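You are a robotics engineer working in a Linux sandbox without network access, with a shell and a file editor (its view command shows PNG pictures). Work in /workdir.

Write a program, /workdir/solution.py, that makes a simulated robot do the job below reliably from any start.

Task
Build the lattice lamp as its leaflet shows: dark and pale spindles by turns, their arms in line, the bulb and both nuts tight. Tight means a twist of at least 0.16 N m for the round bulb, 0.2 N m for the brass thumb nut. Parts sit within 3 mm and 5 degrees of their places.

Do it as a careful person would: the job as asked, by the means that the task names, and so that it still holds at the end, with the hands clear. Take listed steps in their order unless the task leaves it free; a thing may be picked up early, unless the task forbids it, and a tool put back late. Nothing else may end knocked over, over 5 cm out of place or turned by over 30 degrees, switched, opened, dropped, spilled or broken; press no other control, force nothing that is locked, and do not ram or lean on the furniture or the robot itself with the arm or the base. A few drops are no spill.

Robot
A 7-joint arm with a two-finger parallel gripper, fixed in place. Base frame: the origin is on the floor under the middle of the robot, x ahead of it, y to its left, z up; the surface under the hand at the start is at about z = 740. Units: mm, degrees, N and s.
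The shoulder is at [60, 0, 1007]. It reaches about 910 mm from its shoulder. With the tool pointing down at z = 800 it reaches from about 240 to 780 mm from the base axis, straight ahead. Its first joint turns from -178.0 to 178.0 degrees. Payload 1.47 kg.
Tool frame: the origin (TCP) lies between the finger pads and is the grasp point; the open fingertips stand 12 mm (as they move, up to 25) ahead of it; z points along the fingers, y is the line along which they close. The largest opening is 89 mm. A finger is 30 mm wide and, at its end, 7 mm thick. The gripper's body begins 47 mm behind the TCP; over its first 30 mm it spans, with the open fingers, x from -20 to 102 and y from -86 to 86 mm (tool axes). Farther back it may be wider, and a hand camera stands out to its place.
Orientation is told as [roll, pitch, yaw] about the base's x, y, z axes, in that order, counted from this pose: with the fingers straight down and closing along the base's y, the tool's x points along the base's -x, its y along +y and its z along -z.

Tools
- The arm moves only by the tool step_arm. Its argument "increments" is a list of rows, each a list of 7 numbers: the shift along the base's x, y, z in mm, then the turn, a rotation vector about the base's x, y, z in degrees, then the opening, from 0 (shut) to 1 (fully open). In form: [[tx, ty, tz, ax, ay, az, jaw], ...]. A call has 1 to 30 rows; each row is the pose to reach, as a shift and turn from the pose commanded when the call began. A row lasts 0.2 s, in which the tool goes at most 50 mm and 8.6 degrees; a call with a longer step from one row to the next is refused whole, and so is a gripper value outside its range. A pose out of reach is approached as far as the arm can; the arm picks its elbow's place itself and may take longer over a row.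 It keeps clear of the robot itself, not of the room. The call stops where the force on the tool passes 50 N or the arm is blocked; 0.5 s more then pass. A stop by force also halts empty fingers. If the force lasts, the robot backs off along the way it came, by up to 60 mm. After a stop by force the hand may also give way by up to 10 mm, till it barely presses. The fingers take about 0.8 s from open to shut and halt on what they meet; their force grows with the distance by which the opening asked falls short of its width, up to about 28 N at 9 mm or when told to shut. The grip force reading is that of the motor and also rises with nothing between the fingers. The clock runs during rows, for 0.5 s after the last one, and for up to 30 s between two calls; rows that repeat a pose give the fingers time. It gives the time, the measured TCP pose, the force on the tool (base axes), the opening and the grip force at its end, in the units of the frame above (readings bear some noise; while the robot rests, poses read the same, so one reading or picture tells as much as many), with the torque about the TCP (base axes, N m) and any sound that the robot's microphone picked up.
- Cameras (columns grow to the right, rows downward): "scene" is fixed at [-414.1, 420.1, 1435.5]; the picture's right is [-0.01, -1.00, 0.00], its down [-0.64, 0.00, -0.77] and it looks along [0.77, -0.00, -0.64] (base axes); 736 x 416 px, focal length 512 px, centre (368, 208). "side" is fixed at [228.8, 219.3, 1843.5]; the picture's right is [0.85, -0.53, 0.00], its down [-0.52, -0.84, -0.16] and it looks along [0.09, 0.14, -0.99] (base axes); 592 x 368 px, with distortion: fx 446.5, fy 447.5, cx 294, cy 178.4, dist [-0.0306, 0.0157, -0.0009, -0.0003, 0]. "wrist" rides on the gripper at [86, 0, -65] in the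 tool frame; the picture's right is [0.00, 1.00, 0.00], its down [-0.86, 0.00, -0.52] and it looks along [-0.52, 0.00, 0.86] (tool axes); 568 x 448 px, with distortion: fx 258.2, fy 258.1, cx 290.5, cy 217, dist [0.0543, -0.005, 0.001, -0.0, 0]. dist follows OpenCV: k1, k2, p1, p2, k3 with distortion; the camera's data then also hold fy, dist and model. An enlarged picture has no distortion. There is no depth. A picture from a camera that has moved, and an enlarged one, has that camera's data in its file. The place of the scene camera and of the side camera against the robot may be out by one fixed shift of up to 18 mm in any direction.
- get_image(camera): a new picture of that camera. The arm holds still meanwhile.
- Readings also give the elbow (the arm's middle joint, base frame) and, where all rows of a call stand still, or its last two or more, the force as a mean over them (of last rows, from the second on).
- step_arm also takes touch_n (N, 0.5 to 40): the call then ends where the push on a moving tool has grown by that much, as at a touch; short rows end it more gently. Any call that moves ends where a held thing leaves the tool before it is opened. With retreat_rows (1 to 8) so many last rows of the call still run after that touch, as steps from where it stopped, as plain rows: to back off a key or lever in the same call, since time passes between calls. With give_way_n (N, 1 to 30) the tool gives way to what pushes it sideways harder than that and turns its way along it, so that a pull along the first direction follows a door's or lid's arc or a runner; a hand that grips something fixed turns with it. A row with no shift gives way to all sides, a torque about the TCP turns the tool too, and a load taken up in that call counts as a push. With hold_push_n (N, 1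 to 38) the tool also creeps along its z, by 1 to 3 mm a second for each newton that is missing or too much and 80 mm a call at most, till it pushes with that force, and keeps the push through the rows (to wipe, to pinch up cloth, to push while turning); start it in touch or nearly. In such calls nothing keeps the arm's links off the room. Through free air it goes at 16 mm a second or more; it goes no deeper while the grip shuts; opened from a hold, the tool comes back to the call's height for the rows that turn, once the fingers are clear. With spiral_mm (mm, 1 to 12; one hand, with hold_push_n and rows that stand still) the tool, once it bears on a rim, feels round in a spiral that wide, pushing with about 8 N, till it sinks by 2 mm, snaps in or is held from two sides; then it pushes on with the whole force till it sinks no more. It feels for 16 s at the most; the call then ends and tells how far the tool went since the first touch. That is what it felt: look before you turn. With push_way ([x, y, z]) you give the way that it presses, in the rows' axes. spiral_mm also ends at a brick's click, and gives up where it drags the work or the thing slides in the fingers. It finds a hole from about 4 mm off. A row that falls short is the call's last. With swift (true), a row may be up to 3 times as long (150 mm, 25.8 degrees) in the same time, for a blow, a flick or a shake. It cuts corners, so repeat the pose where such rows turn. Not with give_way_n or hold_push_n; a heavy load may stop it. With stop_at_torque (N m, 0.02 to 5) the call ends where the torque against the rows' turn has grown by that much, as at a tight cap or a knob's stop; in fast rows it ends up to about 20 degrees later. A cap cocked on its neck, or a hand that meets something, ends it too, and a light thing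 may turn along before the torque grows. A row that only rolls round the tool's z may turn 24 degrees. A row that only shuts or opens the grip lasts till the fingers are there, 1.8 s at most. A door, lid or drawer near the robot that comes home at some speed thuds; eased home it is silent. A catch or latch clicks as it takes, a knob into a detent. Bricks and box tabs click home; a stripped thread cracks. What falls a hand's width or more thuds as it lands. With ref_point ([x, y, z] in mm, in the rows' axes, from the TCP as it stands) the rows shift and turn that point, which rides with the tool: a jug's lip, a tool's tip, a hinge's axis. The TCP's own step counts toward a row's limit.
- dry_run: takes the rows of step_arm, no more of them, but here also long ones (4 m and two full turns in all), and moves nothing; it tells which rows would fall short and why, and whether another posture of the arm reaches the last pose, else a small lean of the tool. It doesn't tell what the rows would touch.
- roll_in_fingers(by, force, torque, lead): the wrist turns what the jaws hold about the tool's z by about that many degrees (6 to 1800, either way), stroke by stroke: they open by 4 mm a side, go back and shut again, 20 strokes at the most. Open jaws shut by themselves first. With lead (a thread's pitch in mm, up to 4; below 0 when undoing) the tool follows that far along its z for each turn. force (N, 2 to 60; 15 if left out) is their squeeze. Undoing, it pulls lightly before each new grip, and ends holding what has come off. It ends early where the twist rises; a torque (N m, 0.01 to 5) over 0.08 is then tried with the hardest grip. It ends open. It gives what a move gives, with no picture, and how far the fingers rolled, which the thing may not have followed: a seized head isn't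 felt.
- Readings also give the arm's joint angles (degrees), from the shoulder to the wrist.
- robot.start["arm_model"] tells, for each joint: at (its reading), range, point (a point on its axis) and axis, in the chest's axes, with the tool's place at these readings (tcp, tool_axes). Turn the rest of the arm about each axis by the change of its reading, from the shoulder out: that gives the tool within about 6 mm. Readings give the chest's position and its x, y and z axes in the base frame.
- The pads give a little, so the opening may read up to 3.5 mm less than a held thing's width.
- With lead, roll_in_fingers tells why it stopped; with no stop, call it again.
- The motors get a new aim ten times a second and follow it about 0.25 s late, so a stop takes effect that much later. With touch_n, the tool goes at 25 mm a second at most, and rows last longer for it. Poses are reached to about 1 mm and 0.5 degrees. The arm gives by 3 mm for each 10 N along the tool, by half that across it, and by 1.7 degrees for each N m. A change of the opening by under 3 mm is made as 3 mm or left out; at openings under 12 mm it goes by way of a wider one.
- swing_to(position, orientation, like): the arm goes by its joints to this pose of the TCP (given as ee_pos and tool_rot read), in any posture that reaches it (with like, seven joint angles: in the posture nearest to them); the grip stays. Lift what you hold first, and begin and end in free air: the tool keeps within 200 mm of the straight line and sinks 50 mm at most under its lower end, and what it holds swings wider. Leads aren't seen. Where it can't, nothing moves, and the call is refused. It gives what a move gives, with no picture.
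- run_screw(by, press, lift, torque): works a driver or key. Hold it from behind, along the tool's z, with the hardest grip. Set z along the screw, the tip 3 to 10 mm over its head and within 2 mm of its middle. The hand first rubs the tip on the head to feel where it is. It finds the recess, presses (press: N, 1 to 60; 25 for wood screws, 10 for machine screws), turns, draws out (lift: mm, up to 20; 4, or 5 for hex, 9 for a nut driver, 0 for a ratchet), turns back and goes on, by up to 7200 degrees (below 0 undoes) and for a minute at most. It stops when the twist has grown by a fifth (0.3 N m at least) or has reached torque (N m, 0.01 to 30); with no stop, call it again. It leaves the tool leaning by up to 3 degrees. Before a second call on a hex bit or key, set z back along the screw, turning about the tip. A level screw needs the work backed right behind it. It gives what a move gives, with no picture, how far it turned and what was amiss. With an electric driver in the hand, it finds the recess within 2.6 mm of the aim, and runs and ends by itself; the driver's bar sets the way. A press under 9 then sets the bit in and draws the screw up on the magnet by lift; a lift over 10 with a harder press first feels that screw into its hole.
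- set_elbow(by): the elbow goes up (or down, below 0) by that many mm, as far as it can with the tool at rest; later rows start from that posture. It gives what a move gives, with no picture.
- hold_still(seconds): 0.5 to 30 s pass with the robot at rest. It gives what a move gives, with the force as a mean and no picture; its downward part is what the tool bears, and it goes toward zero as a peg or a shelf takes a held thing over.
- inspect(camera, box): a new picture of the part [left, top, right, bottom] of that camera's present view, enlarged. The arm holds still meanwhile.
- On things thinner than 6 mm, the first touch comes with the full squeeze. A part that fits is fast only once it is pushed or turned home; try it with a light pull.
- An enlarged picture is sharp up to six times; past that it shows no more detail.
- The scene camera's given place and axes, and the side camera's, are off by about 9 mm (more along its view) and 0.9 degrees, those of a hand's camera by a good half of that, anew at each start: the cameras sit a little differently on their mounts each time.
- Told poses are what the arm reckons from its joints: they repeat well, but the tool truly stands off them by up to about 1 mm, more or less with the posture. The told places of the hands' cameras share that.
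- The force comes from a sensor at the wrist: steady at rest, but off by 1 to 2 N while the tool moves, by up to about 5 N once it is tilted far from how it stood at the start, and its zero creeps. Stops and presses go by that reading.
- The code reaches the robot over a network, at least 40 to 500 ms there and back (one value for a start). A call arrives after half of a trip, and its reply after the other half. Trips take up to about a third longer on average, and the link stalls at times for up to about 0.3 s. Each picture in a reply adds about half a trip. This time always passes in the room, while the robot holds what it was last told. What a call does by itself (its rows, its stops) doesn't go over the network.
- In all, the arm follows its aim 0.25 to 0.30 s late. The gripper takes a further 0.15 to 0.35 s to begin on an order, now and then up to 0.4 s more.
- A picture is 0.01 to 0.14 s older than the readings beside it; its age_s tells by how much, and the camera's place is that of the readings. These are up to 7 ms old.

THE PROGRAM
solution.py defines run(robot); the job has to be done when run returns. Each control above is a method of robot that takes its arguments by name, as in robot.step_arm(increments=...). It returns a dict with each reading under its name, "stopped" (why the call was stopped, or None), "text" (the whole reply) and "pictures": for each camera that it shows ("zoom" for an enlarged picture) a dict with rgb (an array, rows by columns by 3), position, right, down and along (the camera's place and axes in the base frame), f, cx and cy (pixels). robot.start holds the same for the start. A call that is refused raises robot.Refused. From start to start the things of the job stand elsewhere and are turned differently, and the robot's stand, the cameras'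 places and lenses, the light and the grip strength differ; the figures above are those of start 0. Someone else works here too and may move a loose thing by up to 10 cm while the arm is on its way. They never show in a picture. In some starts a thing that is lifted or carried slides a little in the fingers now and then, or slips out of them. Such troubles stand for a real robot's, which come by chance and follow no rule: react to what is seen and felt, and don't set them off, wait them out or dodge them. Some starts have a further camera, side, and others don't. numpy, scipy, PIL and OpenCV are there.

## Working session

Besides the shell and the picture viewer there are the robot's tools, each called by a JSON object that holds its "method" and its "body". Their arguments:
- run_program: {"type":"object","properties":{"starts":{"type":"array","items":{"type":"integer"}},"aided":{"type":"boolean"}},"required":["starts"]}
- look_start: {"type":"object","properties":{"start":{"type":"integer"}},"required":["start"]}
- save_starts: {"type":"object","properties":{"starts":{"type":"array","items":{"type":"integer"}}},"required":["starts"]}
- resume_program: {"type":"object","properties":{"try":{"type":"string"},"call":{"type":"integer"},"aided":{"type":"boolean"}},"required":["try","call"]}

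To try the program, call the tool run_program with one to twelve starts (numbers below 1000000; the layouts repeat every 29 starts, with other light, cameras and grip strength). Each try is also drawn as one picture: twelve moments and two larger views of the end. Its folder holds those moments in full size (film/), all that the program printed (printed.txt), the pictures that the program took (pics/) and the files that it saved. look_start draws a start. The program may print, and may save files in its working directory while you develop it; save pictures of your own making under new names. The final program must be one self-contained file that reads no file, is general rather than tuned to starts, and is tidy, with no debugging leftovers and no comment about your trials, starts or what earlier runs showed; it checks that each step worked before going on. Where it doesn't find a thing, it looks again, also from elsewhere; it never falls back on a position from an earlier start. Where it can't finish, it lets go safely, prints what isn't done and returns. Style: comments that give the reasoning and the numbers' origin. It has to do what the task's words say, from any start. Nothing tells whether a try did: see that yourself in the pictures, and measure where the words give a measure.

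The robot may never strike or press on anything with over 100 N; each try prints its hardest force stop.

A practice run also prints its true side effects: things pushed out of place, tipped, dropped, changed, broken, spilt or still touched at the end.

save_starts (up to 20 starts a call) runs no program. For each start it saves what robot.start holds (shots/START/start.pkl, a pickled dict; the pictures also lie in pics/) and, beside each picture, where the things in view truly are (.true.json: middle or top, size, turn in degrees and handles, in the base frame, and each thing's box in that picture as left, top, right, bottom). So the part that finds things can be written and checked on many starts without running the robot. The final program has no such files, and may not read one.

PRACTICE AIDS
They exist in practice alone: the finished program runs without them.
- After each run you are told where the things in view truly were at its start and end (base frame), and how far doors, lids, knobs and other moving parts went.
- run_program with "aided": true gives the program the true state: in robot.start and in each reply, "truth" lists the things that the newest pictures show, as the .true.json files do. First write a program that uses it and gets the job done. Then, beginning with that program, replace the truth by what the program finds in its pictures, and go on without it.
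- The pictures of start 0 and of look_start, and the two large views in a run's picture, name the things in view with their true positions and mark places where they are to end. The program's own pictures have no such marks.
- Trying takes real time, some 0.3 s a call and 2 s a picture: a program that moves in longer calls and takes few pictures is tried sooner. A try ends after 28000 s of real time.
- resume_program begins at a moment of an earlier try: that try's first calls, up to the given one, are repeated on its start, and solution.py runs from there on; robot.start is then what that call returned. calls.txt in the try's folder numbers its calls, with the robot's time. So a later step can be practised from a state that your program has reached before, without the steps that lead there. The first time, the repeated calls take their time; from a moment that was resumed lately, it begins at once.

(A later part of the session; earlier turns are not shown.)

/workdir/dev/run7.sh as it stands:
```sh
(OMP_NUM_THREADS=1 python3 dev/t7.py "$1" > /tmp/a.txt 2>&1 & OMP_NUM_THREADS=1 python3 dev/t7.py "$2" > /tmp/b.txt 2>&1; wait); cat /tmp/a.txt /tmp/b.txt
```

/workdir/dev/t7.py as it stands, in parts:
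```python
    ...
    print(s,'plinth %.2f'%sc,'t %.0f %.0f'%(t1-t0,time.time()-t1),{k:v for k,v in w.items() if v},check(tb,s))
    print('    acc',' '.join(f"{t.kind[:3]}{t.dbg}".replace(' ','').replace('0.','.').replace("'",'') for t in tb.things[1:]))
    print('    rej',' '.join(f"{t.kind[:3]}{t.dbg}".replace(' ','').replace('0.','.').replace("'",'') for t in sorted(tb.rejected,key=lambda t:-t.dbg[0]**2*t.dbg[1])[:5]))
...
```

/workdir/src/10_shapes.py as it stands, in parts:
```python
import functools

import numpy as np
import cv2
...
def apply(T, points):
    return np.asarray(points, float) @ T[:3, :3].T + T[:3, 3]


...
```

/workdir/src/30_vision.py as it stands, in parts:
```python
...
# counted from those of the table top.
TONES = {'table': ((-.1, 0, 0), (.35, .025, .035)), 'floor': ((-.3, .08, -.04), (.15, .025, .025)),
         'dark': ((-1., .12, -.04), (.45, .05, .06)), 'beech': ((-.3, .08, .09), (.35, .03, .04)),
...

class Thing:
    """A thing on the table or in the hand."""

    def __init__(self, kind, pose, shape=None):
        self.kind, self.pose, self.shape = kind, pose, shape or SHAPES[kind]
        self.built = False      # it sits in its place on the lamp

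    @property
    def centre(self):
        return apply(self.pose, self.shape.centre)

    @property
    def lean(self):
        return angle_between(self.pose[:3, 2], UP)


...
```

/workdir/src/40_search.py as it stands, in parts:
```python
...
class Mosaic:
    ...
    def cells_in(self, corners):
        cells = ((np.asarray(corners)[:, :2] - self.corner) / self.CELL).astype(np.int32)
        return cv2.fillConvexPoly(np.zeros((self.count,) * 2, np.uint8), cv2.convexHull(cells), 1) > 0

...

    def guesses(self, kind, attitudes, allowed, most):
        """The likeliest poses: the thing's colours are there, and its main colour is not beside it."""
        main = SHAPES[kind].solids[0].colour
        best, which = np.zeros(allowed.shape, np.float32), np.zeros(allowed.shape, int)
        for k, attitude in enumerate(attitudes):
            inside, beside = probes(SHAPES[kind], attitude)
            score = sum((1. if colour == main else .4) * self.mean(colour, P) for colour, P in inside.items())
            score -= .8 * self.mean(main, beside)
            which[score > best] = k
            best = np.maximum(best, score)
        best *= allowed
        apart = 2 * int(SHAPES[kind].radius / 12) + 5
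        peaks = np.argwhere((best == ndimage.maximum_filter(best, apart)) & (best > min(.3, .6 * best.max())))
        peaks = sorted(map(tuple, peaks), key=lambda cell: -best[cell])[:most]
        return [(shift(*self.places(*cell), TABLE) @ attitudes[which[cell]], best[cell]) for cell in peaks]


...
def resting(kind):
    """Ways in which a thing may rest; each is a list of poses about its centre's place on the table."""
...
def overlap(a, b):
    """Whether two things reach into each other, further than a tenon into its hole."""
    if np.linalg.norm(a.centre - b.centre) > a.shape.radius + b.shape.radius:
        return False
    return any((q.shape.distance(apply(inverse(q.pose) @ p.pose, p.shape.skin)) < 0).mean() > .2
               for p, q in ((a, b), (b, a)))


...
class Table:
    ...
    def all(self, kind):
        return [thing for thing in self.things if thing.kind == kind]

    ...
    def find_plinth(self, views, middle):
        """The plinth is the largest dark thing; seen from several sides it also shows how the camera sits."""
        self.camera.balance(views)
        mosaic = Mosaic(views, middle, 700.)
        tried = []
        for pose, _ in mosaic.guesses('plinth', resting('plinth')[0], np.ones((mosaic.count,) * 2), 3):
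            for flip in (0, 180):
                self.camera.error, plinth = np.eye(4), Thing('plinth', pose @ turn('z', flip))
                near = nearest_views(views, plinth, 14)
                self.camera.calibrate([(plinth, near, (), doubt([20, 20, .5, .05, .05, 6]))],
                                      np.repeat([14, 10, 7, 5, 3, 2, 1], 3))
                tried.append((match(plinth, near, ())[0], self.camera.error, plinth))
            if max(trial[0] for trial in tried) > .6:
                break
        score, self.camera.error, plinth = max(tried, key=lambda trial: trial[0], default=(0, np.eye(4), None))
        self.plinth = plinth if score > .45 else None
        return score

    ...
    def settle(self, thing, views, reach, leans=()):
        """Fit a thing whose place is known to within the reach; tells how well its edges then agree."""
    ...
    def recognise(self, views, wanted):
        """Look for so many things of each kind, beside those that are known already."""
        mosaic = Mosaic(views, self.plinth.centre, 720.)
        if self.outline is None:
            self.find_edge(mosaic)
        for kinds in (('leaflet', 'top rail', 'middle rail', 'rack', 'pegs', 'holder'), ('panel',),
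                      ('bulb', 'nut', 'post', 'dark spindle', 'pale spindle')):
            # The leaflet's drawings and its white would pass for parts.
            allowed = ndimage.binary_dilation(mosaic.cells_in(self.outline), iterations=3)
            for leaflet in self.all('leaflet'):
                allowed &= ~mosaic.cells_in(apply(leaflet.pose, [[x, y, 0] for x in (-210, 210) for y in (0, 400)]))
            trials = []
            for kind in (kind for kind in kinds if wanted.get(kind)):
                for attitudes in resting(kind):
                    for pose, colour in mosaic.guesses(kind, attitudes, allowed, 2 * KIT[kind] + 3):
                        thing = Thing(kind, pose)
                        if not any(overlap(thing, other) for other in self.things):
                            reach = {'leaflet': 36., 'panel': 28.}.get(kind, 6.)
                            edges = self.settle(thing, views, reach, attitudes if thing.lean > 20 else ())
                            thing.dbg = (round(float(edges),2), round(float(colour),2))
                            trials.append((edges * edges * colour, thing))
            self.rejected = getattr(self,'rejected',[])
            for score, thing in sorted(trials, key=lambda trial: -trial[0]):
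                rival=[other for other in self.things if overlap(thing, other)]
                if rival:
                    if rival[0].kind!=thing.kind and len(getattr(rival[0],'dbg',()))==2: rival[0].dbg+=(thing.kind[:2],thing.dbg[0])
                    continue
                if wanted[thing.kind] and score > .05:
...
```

View /workdir/v/m.png

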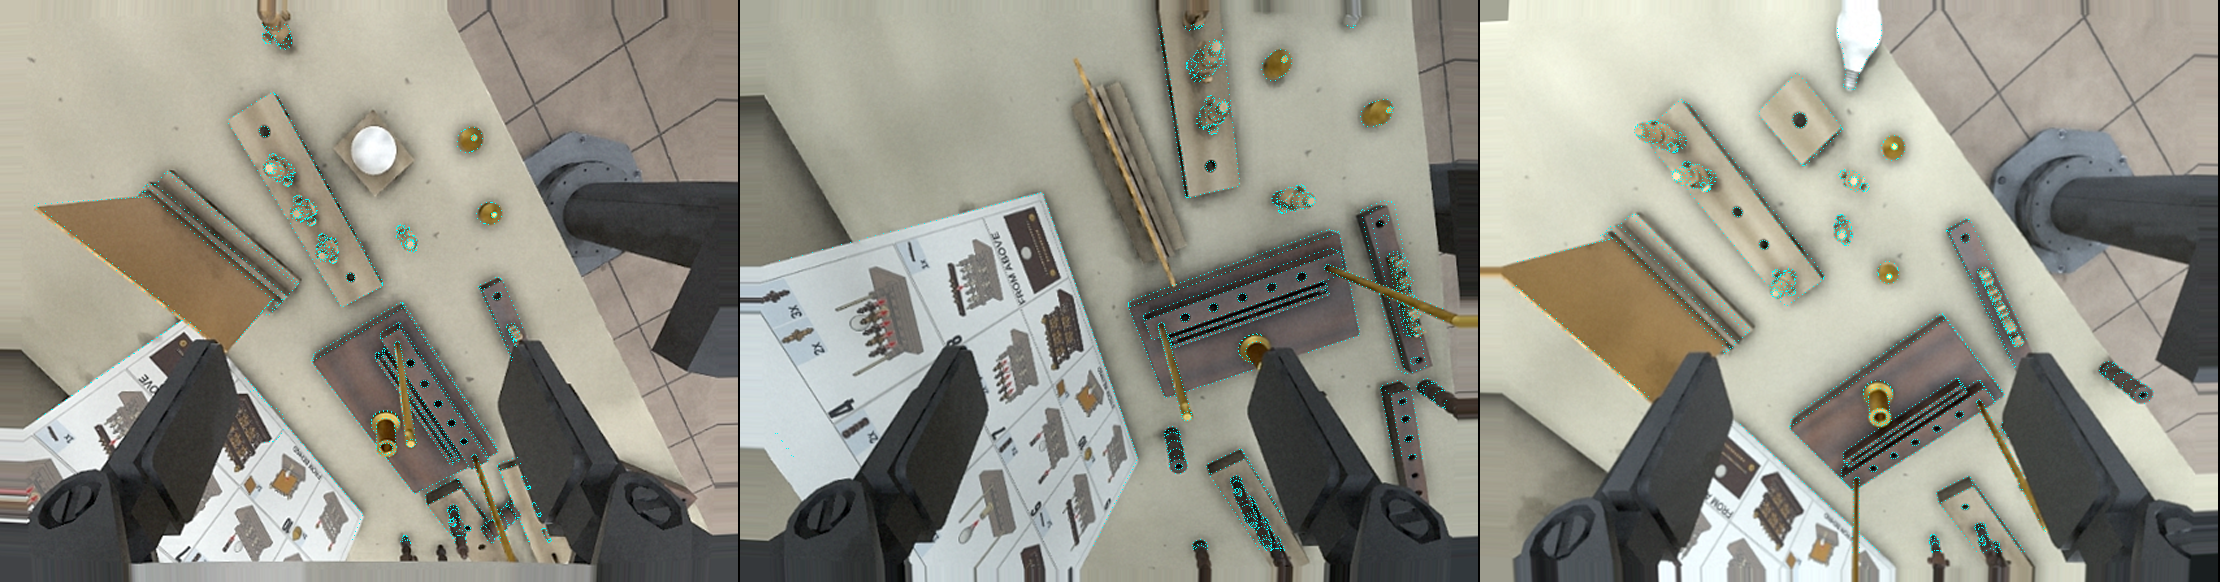

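```bash
cd /workdir && python3 - <<'E'
s=open('src/30_vision.py').read()
a=s.index("TONES = {"); b=s.index("class Thing")
s=s[:a]+"""TONES = {'table': ((-.1, 0, 0), (.35, .022, .028)), 'floor': ((-.3, .08, -.04), (.15, .025, .025)),
         'dark': ((-1., .12, -.05), (.5, .05, .055)), 'beech': ((-.35, .065, .065), (.35, .022, .028)),
         'pale': ((-.3, .145, .18), (.35, .03, .05)), 'amber': ((-.55, .22, .3), (.22, .045, .15)),
         'brass': ((-.7, .25, .82), (.55, .12, .2)), 'white': ((.1, -.045, -.115), (.35, .03, .035))}


"""+s[b:]
open('src/30_vision.py','w').write(s)
s=open('src/40_search.py').read()
a=s.index("        for kinds in (('leaflet'"); b=s.index("                            thing.dbg =")
s=s[:a]+'''        for kinds in (('leaflet', 'top rail', 'middle rail', 'rack', 'pegs'), ('panel', 'holder'),
                      ('bulb', 'nut', 'post', 'dark spindle', 'pale spindle')):
            trials = []
            for kind in (kind for kind in kinds if wanted.get(kind)):
                allowed = ndimage.binary_dilation(mosaic.cells_in(self.outline), iterations=3)
                for leaflet in self.all('leaflet'):     # its drawings would pass for parts, its corners for the bulb
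                    rim = 35 * (kind == 'bulb')
                    corners = [[x, y, 0] for x in (-210 - rim, 210 + rim) for y in (-rim, 400)]
                    allowed &= ~mosaic.cells_in(apply(leaflet.pose, corners))
                for attitudes in resting(kind):
                    guesses = ((Thing(kind, pose), colour) for pose, colour in mosaic.guesses(kind, attitudes, allowed))
                    free = (guess for guess in guesses if not any(overlap(guess[0], other) for other in self.things))
                    for thing, colour in itertools.islice(free, 2 * KIT[kind] + 2):
                        if True:
                            reach = {'leaflet': 36., 'panel': 28.}.get(kind, 6.)
                            edges = self.settle(thing, views, reach, attitudes if thing.lean > 20 else ())
'''+s[b:]
s=s.replace("def guesses(self, kind, attitudes, allowed, most):","def guesses(self, kind, attitudes, allowed):").replace("-best[cell])[:most]","-best[cell])")
s=s.replace("np.ones((mosaic.count,) * 2), 3):","np.ones((mosaic.count,) * 2))[:3]:")
open('src/40_search.py','w').write(s)
s=open('src/10_shapes.py').read()
s=s.replace("import functools\n","import functools\nimport itertools\n")
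open('src/10_shapes.py','w').write(s)
s=open('dev/t7.py').read()
s=s.replace("for t in tb.things[1:]))","for t in tb.things[1:] if t.dbg[0]<.5 and t.kind!='stand' or t.kind in ('panel','bulb','holder','top rail')))")
open('dev/t7.py','w').write(s)
E
bash dev/run7.sh "(1,13,2,4,14)" "(10,17,8,18,19)"
```

```text
1 plinth 0.76 t 8 47 {} 1.5/y5 1.3 1.2 1.2 1.4 1.6 0.9 1.3 1.5/y79 1.2 1.5 1.3 1.8 1.6 1.9
    acc top(.63,.94,mi,.55) hol(.75,.86) pan(.53,.23) bul(.76,.88) pal(.43,.44)
    rej pos(.33,.62) bul(.31,.7) pos(.29,.68) pos(.25,.72) pos(.26,.57)
13 plinth 0.70 t 7 51 {} 2.3 2.8 2.8 2.4 1.8 1.2 2.7/y73 1.6/y81 1.6/y4 2.7 1.2 2.9 2.1 1.3 2.0
    acc top(.56,.87,mi,.42) hol(.7,.87) pan(.54,.27) bul(.73,.86) pos(.48,.75) dar(.46,.64,po,.29) dar(.49,.54,po,.3) pal(.43,.46) pal(.4,.41)
    rej pos(.38,.62) pos(.34,.52) dar(.32,.53) mid(.31,.45) bul(.3,.48)
2 plinth 0.77 t 8 48 {} 0.8 1.3 1.2 1.4 1.3 2.0 1.8 2.4 2.0/y4 2.6 1.1 1.8 0.6 1.4 1.5
    acc top(.36,.91,mi,.35) hol(.79,.84) pan(.6,.17) bul(.74,.89)
    rej pos(.34,.69) pos(.31,.65) pos(.3,.62) top(.29,.57) pos(.27,.61)
4 plinth 0.75 t 8 43 {'holder': 1} 0.5 1.5 1.4 1.0 1.0 0.9 1.2 0.6 1.0 1.2 2.5 0.9 1.3 1.1/l87v90 1.8
    acc top(.61,.9,mi,.46) pan(.6,.24) bul(.51,.76) pos(.48,.71,da,.31) pal(.49,.44)
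    rej pos(.38,.61) pos(.33,.71) pos(.31,.74) mid(.37,.47) top(.32,.5)
14 plinth 0.74 t 8 49 {'holder': 1} 1.4 1.5/y7 1.3 1.6 1.2 1.5/y6 1.8/y4 2.0 0.8 1.0 151.2/l59v63 post [308.0, 583.0, 764.0] 1.6 1.3 2.4 1.4
    acc top(.64,.96,mi,.54) pan(.58,.26) bul(.54,.74) pal(.49,.45) pos(.28,.69,da,.22)
    rej dar(.31,.56) pos(.28,.6) pos(.26,.67) pos(.25,.61) pos(.25,.61)
10 plinth 0.73 t 7 48 {} 2.6 2.6 1.8 2.0 2.8 2.5 1.9 2.5 2.1 1.2/y7 2.2 1.7 1.2 2.0 1.9
    acc top(.64,.96,mi,.54) hol(.77,.84) pan(.59,.27) bul(.71,.85) pal(.47,.35)
    rej bul(.53,.33) bul(.38,.43) pos(.29,.57) pos(.26,.58) lea(.3,.4)
17 plinth 0.76 t 7 48 {'holder': 1} 3.4 2.8 3.3 3.1 2.4 1.3 2.1 2.0 1.9 2.1 2.8 2.3 2.9 2.9 2.6
    acc top(.66,.85,mi,.56) pan(.58,.22) bul(.47,.78)
    rej pos(.31,.73) pos(.31,.64) pos(.28,.66) pos(.31,.53) peg(.3,.53)
8 plinth 0.74 t 8 48 {} 1.4 1.5 1.7 1.6 2.0 2.1 2.4 2.5 2.5 3.2 1.6 2.1 1.8 2.0 2.0
    acc top(.63,.98,mi,.5) hol(.79,.84) pan(.57,.23) bul(.77,.95)
    rej peg(.39,.48) pos(.3,.59) pos(.26,.61) pos(.25,.64) dar(.28,.49)
18 plinth 0.68 t 7 45 {'holder': 1} 0.3 0.4/y44 0.2 1.0 0.5/y43 1.9/y85 2.1/y84 1.3/y84 1.8/y82 1.9 1.0 0.6 1.1 0.9 0.7
    acc top(.48,.86,mi,.29) pan(.54,.23) bul(.53,.74) dar(.46,.58) dar(.47,.53) dar(.46,.55) pal(.46,.41) pal(.42,.49) dar(.37,.59,po,.2) dar(.37,.54) pal(.4,.41) pal(.41,.38) pal(.38,.44)
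    rej pos(.33,.78) pos(.3,.65) pos(.3,.61) peg(.29,.55) pos(.26,.67)
19 plinth 0.75 t 8 48 {} 1.6 1.4 1.7 1.6 1.5 1.6 1.6/y85 1.6 1.4 1.8 2.1 1.7 1.4 1.5 1.8
    acc top(.65,.91,mi,.47) hol(.79,.83) pan(.59,.26) bul(.77,.9) pal(.47,.35)
    rej pos(.3,.59) pos(.27,.65) pos(.27,.6) pos(.25,.66) peg(.26,.58)
```

```bash
cd /workdir; wc -l src/*.py dev/*.py; cat src/10_shapes.py src/20_models.py
```

```text
  228 src/10_shapes.py
   98 src/20_models.py
  281 src/30_vision.py
  244 src/40_search.py
  120 src/50_arm.py
   52 dev/base.py
   61 dev/dv.py
   16 dev/e1.py
   32 dev/e2.py
   24 dev/e3.py
   36 dev/e4.py
   21 dev/m1.py
   37 dev/m2.py
   12 dev/m3.py
   24 dev/m4.py
   23 dev/m5.py
   13 dev/m6.py
   11 dev/m7.py
   40 dev/m8.py
   14 dev/mont.py
   31 dev/rect.py
    7 dev/t1.py
   10 dev/t2.py
   20 dev/t3.py
   22 dev/t4.py
   13 dev/t5.py
   15 dev/t6.py
   20 dev/t7.py
    7 dev/t8.py
   18 dev/t9.py
 1550 total
import functools
import itertools

import numpy as np
import cv2
from scipy import ndimage
from scipy.spatial import ConvexHull
from scipy.spatial.transform import Rotation

# ---------------------------------------------------------------------------
# Geometry.  Lengths are mm, angles degrees, forces N.  A pose is a 4x4 matrix.
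# ---------------------------------------------------------------------------
UP = np.array([0., 0., 1.])


def unit(v):
    v = np.asarray(v, float)
    return v / np.maximum(np.linalg.norm(v, axis=-1, keepdims=True), 1e-9)


def wrap(angle):
    return (angle + 180.) % 360. - 180.


def bearing(v):
    return np.degrees(np.arctan2(v[1], v[0]))


def angle_between(a, b):
    return np.degrees(np.arccos(np.clip(np.dot(unit(a), unit(b)), -1., 1.)))


def shift(x=0., y=0., z=0.):
    T = np.eye(4)
    T[:3, 3] = x, y, z
    return T


def turn(axis, angle):
    """Pose turned about the 'x', 'y' or 'z' axis."""
    i, j = {'x': (1, 2), 'y': (2, 0), 'z': (0, 1)}[axis]
    T = np.eye(4)
    T[i, i] = T[j, j] = np.cos(np.radians(angle))
    T[j, i] = np.sin(np.radians(angle))
    T[i, j] = -T[j, i]
    return T


def twist(v):
    """Pose from a shift and a rotation vector in radians."""
    T = shift(*v[:3])
    T[:3, :3] = cv2.Rodrigues(np.array(v[3:], float))[0]
    return T


def untwist(T):
    return np.r_[T[:3, 3], Rotation.from_matrix(T[:3, :3]).as_rotvec()]


def inverse(T):
    out = np.eye(4)
    out[:3, :3] = T[:3, :3].T
    out[:3, 3] = -T[:3, :3].T @ T[:3, 3]
    return out


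def apply(T, points):
    return np.asarray(points, float) @ T[:3, :3].T + T[:3, 3]


def spaced(lo, hi, step):
    """Middles of equal pieces of lo..hi, none longer than step."""
    n = max(1, int(np.ceil((hi - lo) / step)))
    return lo + (np.arange(n) + .5) * (hi - lo) / n


def circle(radius, z, step):
    a = spaced(0., 2 * np.pi, min(step / radius, .6))
    c, s = np.cos(a), np.sin(a)
    return np.c_[radius * c, radius * s, np.full_like(a, z)], np.c_[-s, c, 0 * a]


def thinned(P, step):
    """One of the points from each cube of this size."""
    return P[np.unique(np.round(P / step), axis=0, return_index=True)[1]]


class Box:
    """A block; the spans are given in the frame 'at'."""

    def __init__(self, x, y, z, at=np.eye(4), colour=None):
        spans = np.array([x, y, z], float)
        self.half = (spans[:, 1] - spans[:, 0]) / 2
        self.at = at @ shift(*spans.mean(axis=1))
        self.colour = colour

    def distance(self, P):
        q = np.abs(P) - self.half
        return np.linalg.norm(np.maximum(q, 0.), axis=-1) + np.minimum(q.max(axis=-1), 0.)

    def edges(self, eye, step):
        """Points and directions of the edges that border a face turned to the eye."""
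        points, ways = [np.zeros((0, 3))], [np.zeros((0, 3))]
        for k in range(3):
            i, j = (k + 1) % 3, (k + 2) % 3
            along = spaced(-self.half[k], self.half[k], step)
            for si, sj in ((1, 1), (1, -1), (-1, 1), (-1, -1)):
                if si * eye[i] > self.half[i] or sj * eye[j] > self.half[j]:
                    P = np.zeros((len(along), 3))
                    P[:, k], P[:, i], P[:, j] = along, si * self.half[i], sj * self.half[j]
                    points.append(P)
                    ways.append(np.tile(np.eye(3)[k], (len(P), 1)))
        return np.vstack(points), np.vstack(ways)

    def skin(self, step):
        ticks = [np.linspace(-h, h, int(np.ceil(2 * h / step)) + 1) for h in self.half]
        P = np.stack(np.meshgrid(*ticks), -1).reshape(-1, 3)
        return P[self.distance(P) > -1e-6]


class Lathe:
    """A turned shape about z; the profile lists (radius, z) with z rising."""

    def __init__(self, profile, at=np.eye(4), colour=None):
        r, z = np.array(profile, float).T
        middle = (z[0] + z[-1]) / 2
        self.r, self.z = np.r_[0., r, 0.], np.r_[z[0], z, z[-1]] - middle
        self.half = np.array([r.max(), r.max(), self.z[-1]])
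        self.at = at @ shift(z=middle)
        self.colour = colour
        self.normal = unit(np.c_[np.diff(self.z), -np.diff(self.r)])

    def distance(self, P):
        radial = np.hypot(P[..., 0], P[..., 1]) - np.interp(P[..., 2], self.z[1:-1], self.r[1:-1])
        return np.maximum(radial, np.abs(P[..., 2]) - self.half[2])

    def edges(self, eye, step):
        """Creases, and the outline where the surface turns away from the eye."""
        points, ways = [np.zeros((0, 3))], [np.zeros((0, 3))]
        for i in range(1, len(self.r) - 1):
            P, way = circle(self.r[i], self.z[i], step)
            outward = (P[:, :2] * (eye[:2] - P[:, :2])).sum(axis=1) / self.r[i]
            before, after = (n[0] * outward + n[1] * (eye[2] - self.z[i]) > 0 for n in self.normal[i - 1:i + 1])
            crease = self.normal[i - 1] @ self.normal[i] < .75      # bends by over 41 degrees
            keep = (before | after) if crease else (before != after)
            points.append(P[keep])
            ways.append(way[keep])
            nr, nz = self.normal[i]
            cos = (self.r[i] + nz / max(nr, 1e-6) * (self.z[i] - eye[2])) / max(np.hypot(*eye[:2]), 1e-6)
            if nr > 1e-6 and abs(cos) < 1:
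                for a in np.arctan2(eye[1], eye[0]) + np.arccos(cos) * np.array([1, -1]):
                    A, B = (np.array([self.r[k] * np.cos(a), self.r[k] * np.sin(a), self.z[k]]) for k in (i, i + 1))
                    part = spaced(0., 1., step / np.linalg.norm(B - A))
                    points.append(A + part[:, None] * (B - A))
                    ways.append(np.tile(unit(B - A), (len(part), 1)))
        return np.vstack(points), np.vstack(ways)

    def skin(self, step):
        rings = []
        for i in range(len(self.r) - 1):
            length = np.hypot(self.r[i + 1] - self.r[i], self.z[i + 1] - self.z[i])
            for t in np.linspace(0, 1, int(np.ceil(length / step)) + 1)[1:]:
                radius = max(.1, self.r[i] + t * (self.r[i + 1] - self.r[i]))
                rings.append(circle(radius, self.z[i] + t * (self.z[i + 1] - self.z[i]), step)[0])
        return np.vstack(rings)


class Rim:
    """The mouth of a hole that opens toward z: an edge to see, no solid."""

    def __init__(self, radius, at):
        self.radius, self.at = radius, at

    def edges(self, eye, step):
        P, way = circle(self.radius, 0., step / 2)
        return (P, way) if eye[2] > .2 * np.linalg.norm(eye) else (P[:0], way[:0])


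class Lines:
    """Straight edges that are always in sight, each given by its two ends."""

    def __init__(self, ends):
        self.ends = np.array(ends, float)
        self.centre, self.radius = self.ends.mean(axis=(0, 1)), 50.

    def edges(self, eye, step):
        parts = [spaced(0., 1., step / np.linalg.norm(b - a))[:, None] for a, b in self.ends]
        return (np.vstack([a + t * (b - a) for (a, b), t in zip(self.ends, parts)]),
                np.vstack([0 * t + unit(b - a) for (a, b), t in zip(self.ends, parts)]))


class Shape:
    """Solids and rims in one frame."""

    def __init__(self, *pieces):
        self.pieces = pieces
        self.solids = [p for p in pieces if not isinstance(p, Rim)]
        self.skin = np.vstack([apply(s.at, s.skin(5.)) for s in self.solids])
        self.centre = (self.skin.min(axis=0) + self.skin.max(axis=0)) / 2
        self.radius = np.linalg.norm(self.skin - self.centre, axis=1).max()

    def distance(self, P):
        return np.min([s.distance(apply(inverse(s.at), P)) for s in self.solids], axis=0)

    def hides(self, eye, P):
        """Which of the points are hidden from the eye, both given in the shape's frame."""
        hidden = np.zeros(len(P), bool)
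        for solid in self.solids:
            back = inverse(solid.at)
            start = apply(back, P)
            ray = unit(apply(back, eye) - start)
            ray[np.abs(ray) < 1e-9] = 1e-9
            ends = np.stack([(-solid.half - start) / ray, (solid.half - start) / ray])
            near = np.maximum(ends.min(axis=0).max(axis=1), 0.)
            far = ends.max(axis=0).min(axis=1)
            hit = np.flatnonzero(~hidden & (far > near + .3))
            if len(hit):
                t = near[hit, None] + (far - near)[hit, None] * spaced(0., 1., 1 / 3 if isinstance(solid, Box) else 1 / 24)
                depth = solid.distance(start[hit, None] + t[..., None] * ray[hit, None])
                hidden[hit] = depth.min(axis=1) < -.25
        return hidden

    def edges(self, eye, step):
        found = [(p.at, p.edges(apply(inverse(p.at), eye), step)) for p in self.pieces]
        P = np.vstack([apply(at, e[0]) for at, e in found])
        way = np.vstack([e[1] @ at[:3, :3].T for at, e in found])
        seen = ~self.hides(eye, P)
        return P[seen], way[seen]


# ---------------------------------------------------------------------------
# The kit and the hand, as measured in enlarged pictures.  A thing's origin is the middle of
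# its foot, with z up as it stands and x along its length.
# ---------------------------------------------------------------------------
TABLE = 740.
ROW, PITCH, ROD_X, ROD_TOP = -42.5, 36., 103., 210.     # the lattice, in the plinth's frame
BAR_TOP, POST_LENGTH, TENON = 42., 62., 9.
SLOT_Y, SLOT_FLOOR, SOCKET_Y, SOCKET_TOP = -14.5, 22., 40., 72.5
RACK_HOLES, PEGS = (-96, -48, 0, 48, 96), (-87, -29, 29, 87)


def mirrored(half, middle):
    return [(r, middle - z) for r, z in half[::-1]] + [(r, middle + z) for r, z in half]


def block(length, width, low, high, colour, x=0., y=0.):
    return Box((x - length / 2, x + length / 2), (y - width / 2, y + width / 2), (low, high), colour=colour)


def spindle(colour):
    half = [(5, 10.3), (4.5, 13.3), (6.9, 15.2), (8.1, 19), (6.9, 22.8), (4, 26.5), (8.45, 28), (8.45, 31),
            (4.9, 31), (4.9, 38.8), (3.75, 40)]
    arm = [(2.5, 9), (2.5, 11), (5.3, 14.2), (2.5, 17.5)]
    return Shape(Lathe(mirrored(half, 40), colour=colour), block(17.4, 17.4, 29.7, 50.3, colour),
                 *[Lathe(arm, shift(z=40) @ turn('y', side), colour) for side in (90, -90)])


def rail(height, *more):
    return Shape(block(240, 28, 0, height, 'dark'), *[Rim(5.4, shift(x, 0, height)) for x in (ROD_X, -ROD_X)], *more)


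SHAPES = {
    'plinth': Shape(
        block(269, 144.4, 0, 22, 'dark'), block(240, 28, 22, BAR_TOP, 'dark', y=ROW),
        *[block(198, 3.9, 22, 40.6, 'dark', y=SLOT_Y + side) for side in (5.05, -5.05)],
        *[Rim(5.5, shift(k * PITCH, ROW, BAR_TOP)) for k in range(-2, 3)],
        *[Lathe([(3.8, BAR_TOP), (3.8, ROD_TOP)], shift(x, ROW), 'brass') for x in (ROD_X, -ROD_X)],
        Lathe([(19.9, 22), (19.9, 24), (12.9, 30), (12.9, SOCKET_TOP)], shift(0, SOCKET_Y), 'brass'),
        Rim(8.6, shift(0, SOCKET_Y, SOCKET_TOP))),
    'dark spindle': spindle('dark'),
    'pale spindle': spindle('pale'),
    'post': Shape(
        Lathe(mirrored([(11.5, 1.5), (10.6, 4.5), (8.2, 8), (10.6, 11.5), (11.5, 16), (10.6, 20.5), (8.2, 24),
                        (11.9, 24.5), (11.9, 31)], 31), colour='dark'),
        Rim(4.8, shift(z=62)), Rim(4.8, turn('x', 180))),
    'nut': Shape(Lathe([(12.9, 0), (12.9, 14), (3, 25.5)], colour='brass')),
    'middle rail': rail(20, *[Rim(6, shift(k * PITCH, 0, 20)) for k in range(-2, 3)]),
    'top rail': rail(16, *[block(length, 10.3, low, high, 'pale', x=24 * k) for k in range(-2, 3)
                           for length, low, high in ((22, 16, 22.6), (14, 22.6, 29), (5, 29, 35))]),
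    'bulb': Shape(Lathe([(7, 0), (7, 13.7), (13.2, 31.9), (20.4, 43.6), (22.8, 54.4), (18.6, 68), (6.5, 76)],
                        colour='white')),
    'panel': Shape(block(178, 3, 0, 150, 'amber')),
    'stand': Shape(block(200, 58, 0, 12, 'beech'), *[block(200, 7, 12, 30, 'beech', y=y) for y in (5.4, -5.4)]),
    'holder': Shape(block(70, 60, 0, 21, 'beech'), Rim(7.4, shift(z=21))),
    'rack': Shape(block(250, 60, 0, 20, 'beech'), *[Rim(5.5, shift(x, 0, 20)) for x in RACK_HOLES]),
    'pegs': Shape(block(230, 59, 0, 12, 'beech'), *[Lathe([(3, 12), (3, 30)], shift(x), 'beech') for x in PEGS]),
    'leaflet': Shape(Box((-210, 210), (0, 3), (0, 297), turn('x', -28), 'white')),
}
KIT = {'leaflet': 1, 'top rail': 1, 'middle rail': 1, 'rack': 2, 'pegs': 1, 'holder': 1, 'panel': 1,
       'bulb': 1, 'nut': 2, 'post': 4, 'dark spindle': 5, 'pale spindle': 5}


def fingertip(opening):
    """How far the tips stand ahead of the TCP: they swing on 55 mm links."""
    return np.sqrt(55. ** 2 - (opening / 2 - 9.) ** 2) - 30.


def finger_boxes(opening, grown=0.):
    """Blade, its backing, its hinge and the outer link of both fingers."""
    face, tip = opening / 2, fingertip(opening)
    sizes = [(16, 0, 7, 0, 41), (9, 7, 14, 9, 41), (15, 4, 19, 39, 72), (9, 19, 46, 53, 90)]
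    return [Box((-x - grown, x + grown), sorted((side * (face + inner - grown / 2), side * (face + outer + grown))),
                (tip - back - grown, tip - front + grown))
            for x, inner, outer, front, back in sizes for side in (1, -1)]


def finger_outline(opening):
    """The straight stretches of the fingers' outline, as (x, out from the pad, back from the tip)."""
    ends = [((17.15, 6.65, 3), (17.15, 6.65, 11)), ((15.3, 2.5, .85), (15.3, 6.5, .85)),
            ((-13.95, 0, 5), (-13.95, 0, 35)), ((-11, 0, 1), (11, 0, 1)), ((7.5, 10.5, 10.35), (7.5, 13, 10.35))]
    return Lines([[(x, side * (opening / 2 + y), fingertip(opening) - z) for x, y, z in pair]
                  for pair in ends for side in (1, -1)])


HAND_BODY = [
    Box((-25, 31), (-52, 52), (-84, -47)), Box((-32, 35), (-51, 51), (-120, -84)),
    Box((-38, 38), (-54, 50), (-185, -120)), Box((-58, -30), (-18, 18), (-121, -81)),
    Box((-14, 14), (-15, 15), (-33, -5), shift(86, 0, -65) @ turn('y', -31)),       # the camera
    Box((-75, -10), (-7, 7), (-30, -14), shift(86, 0, -65) @ turn('y', -31)),       # its stalk
]


@functools.lru_cache(None)
def finger_screen(opening):
    """What of the hand may hide things from its camera."""
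    return Shape(*finger_boxes(opening, 1.2), HAND_BODY[0])
```

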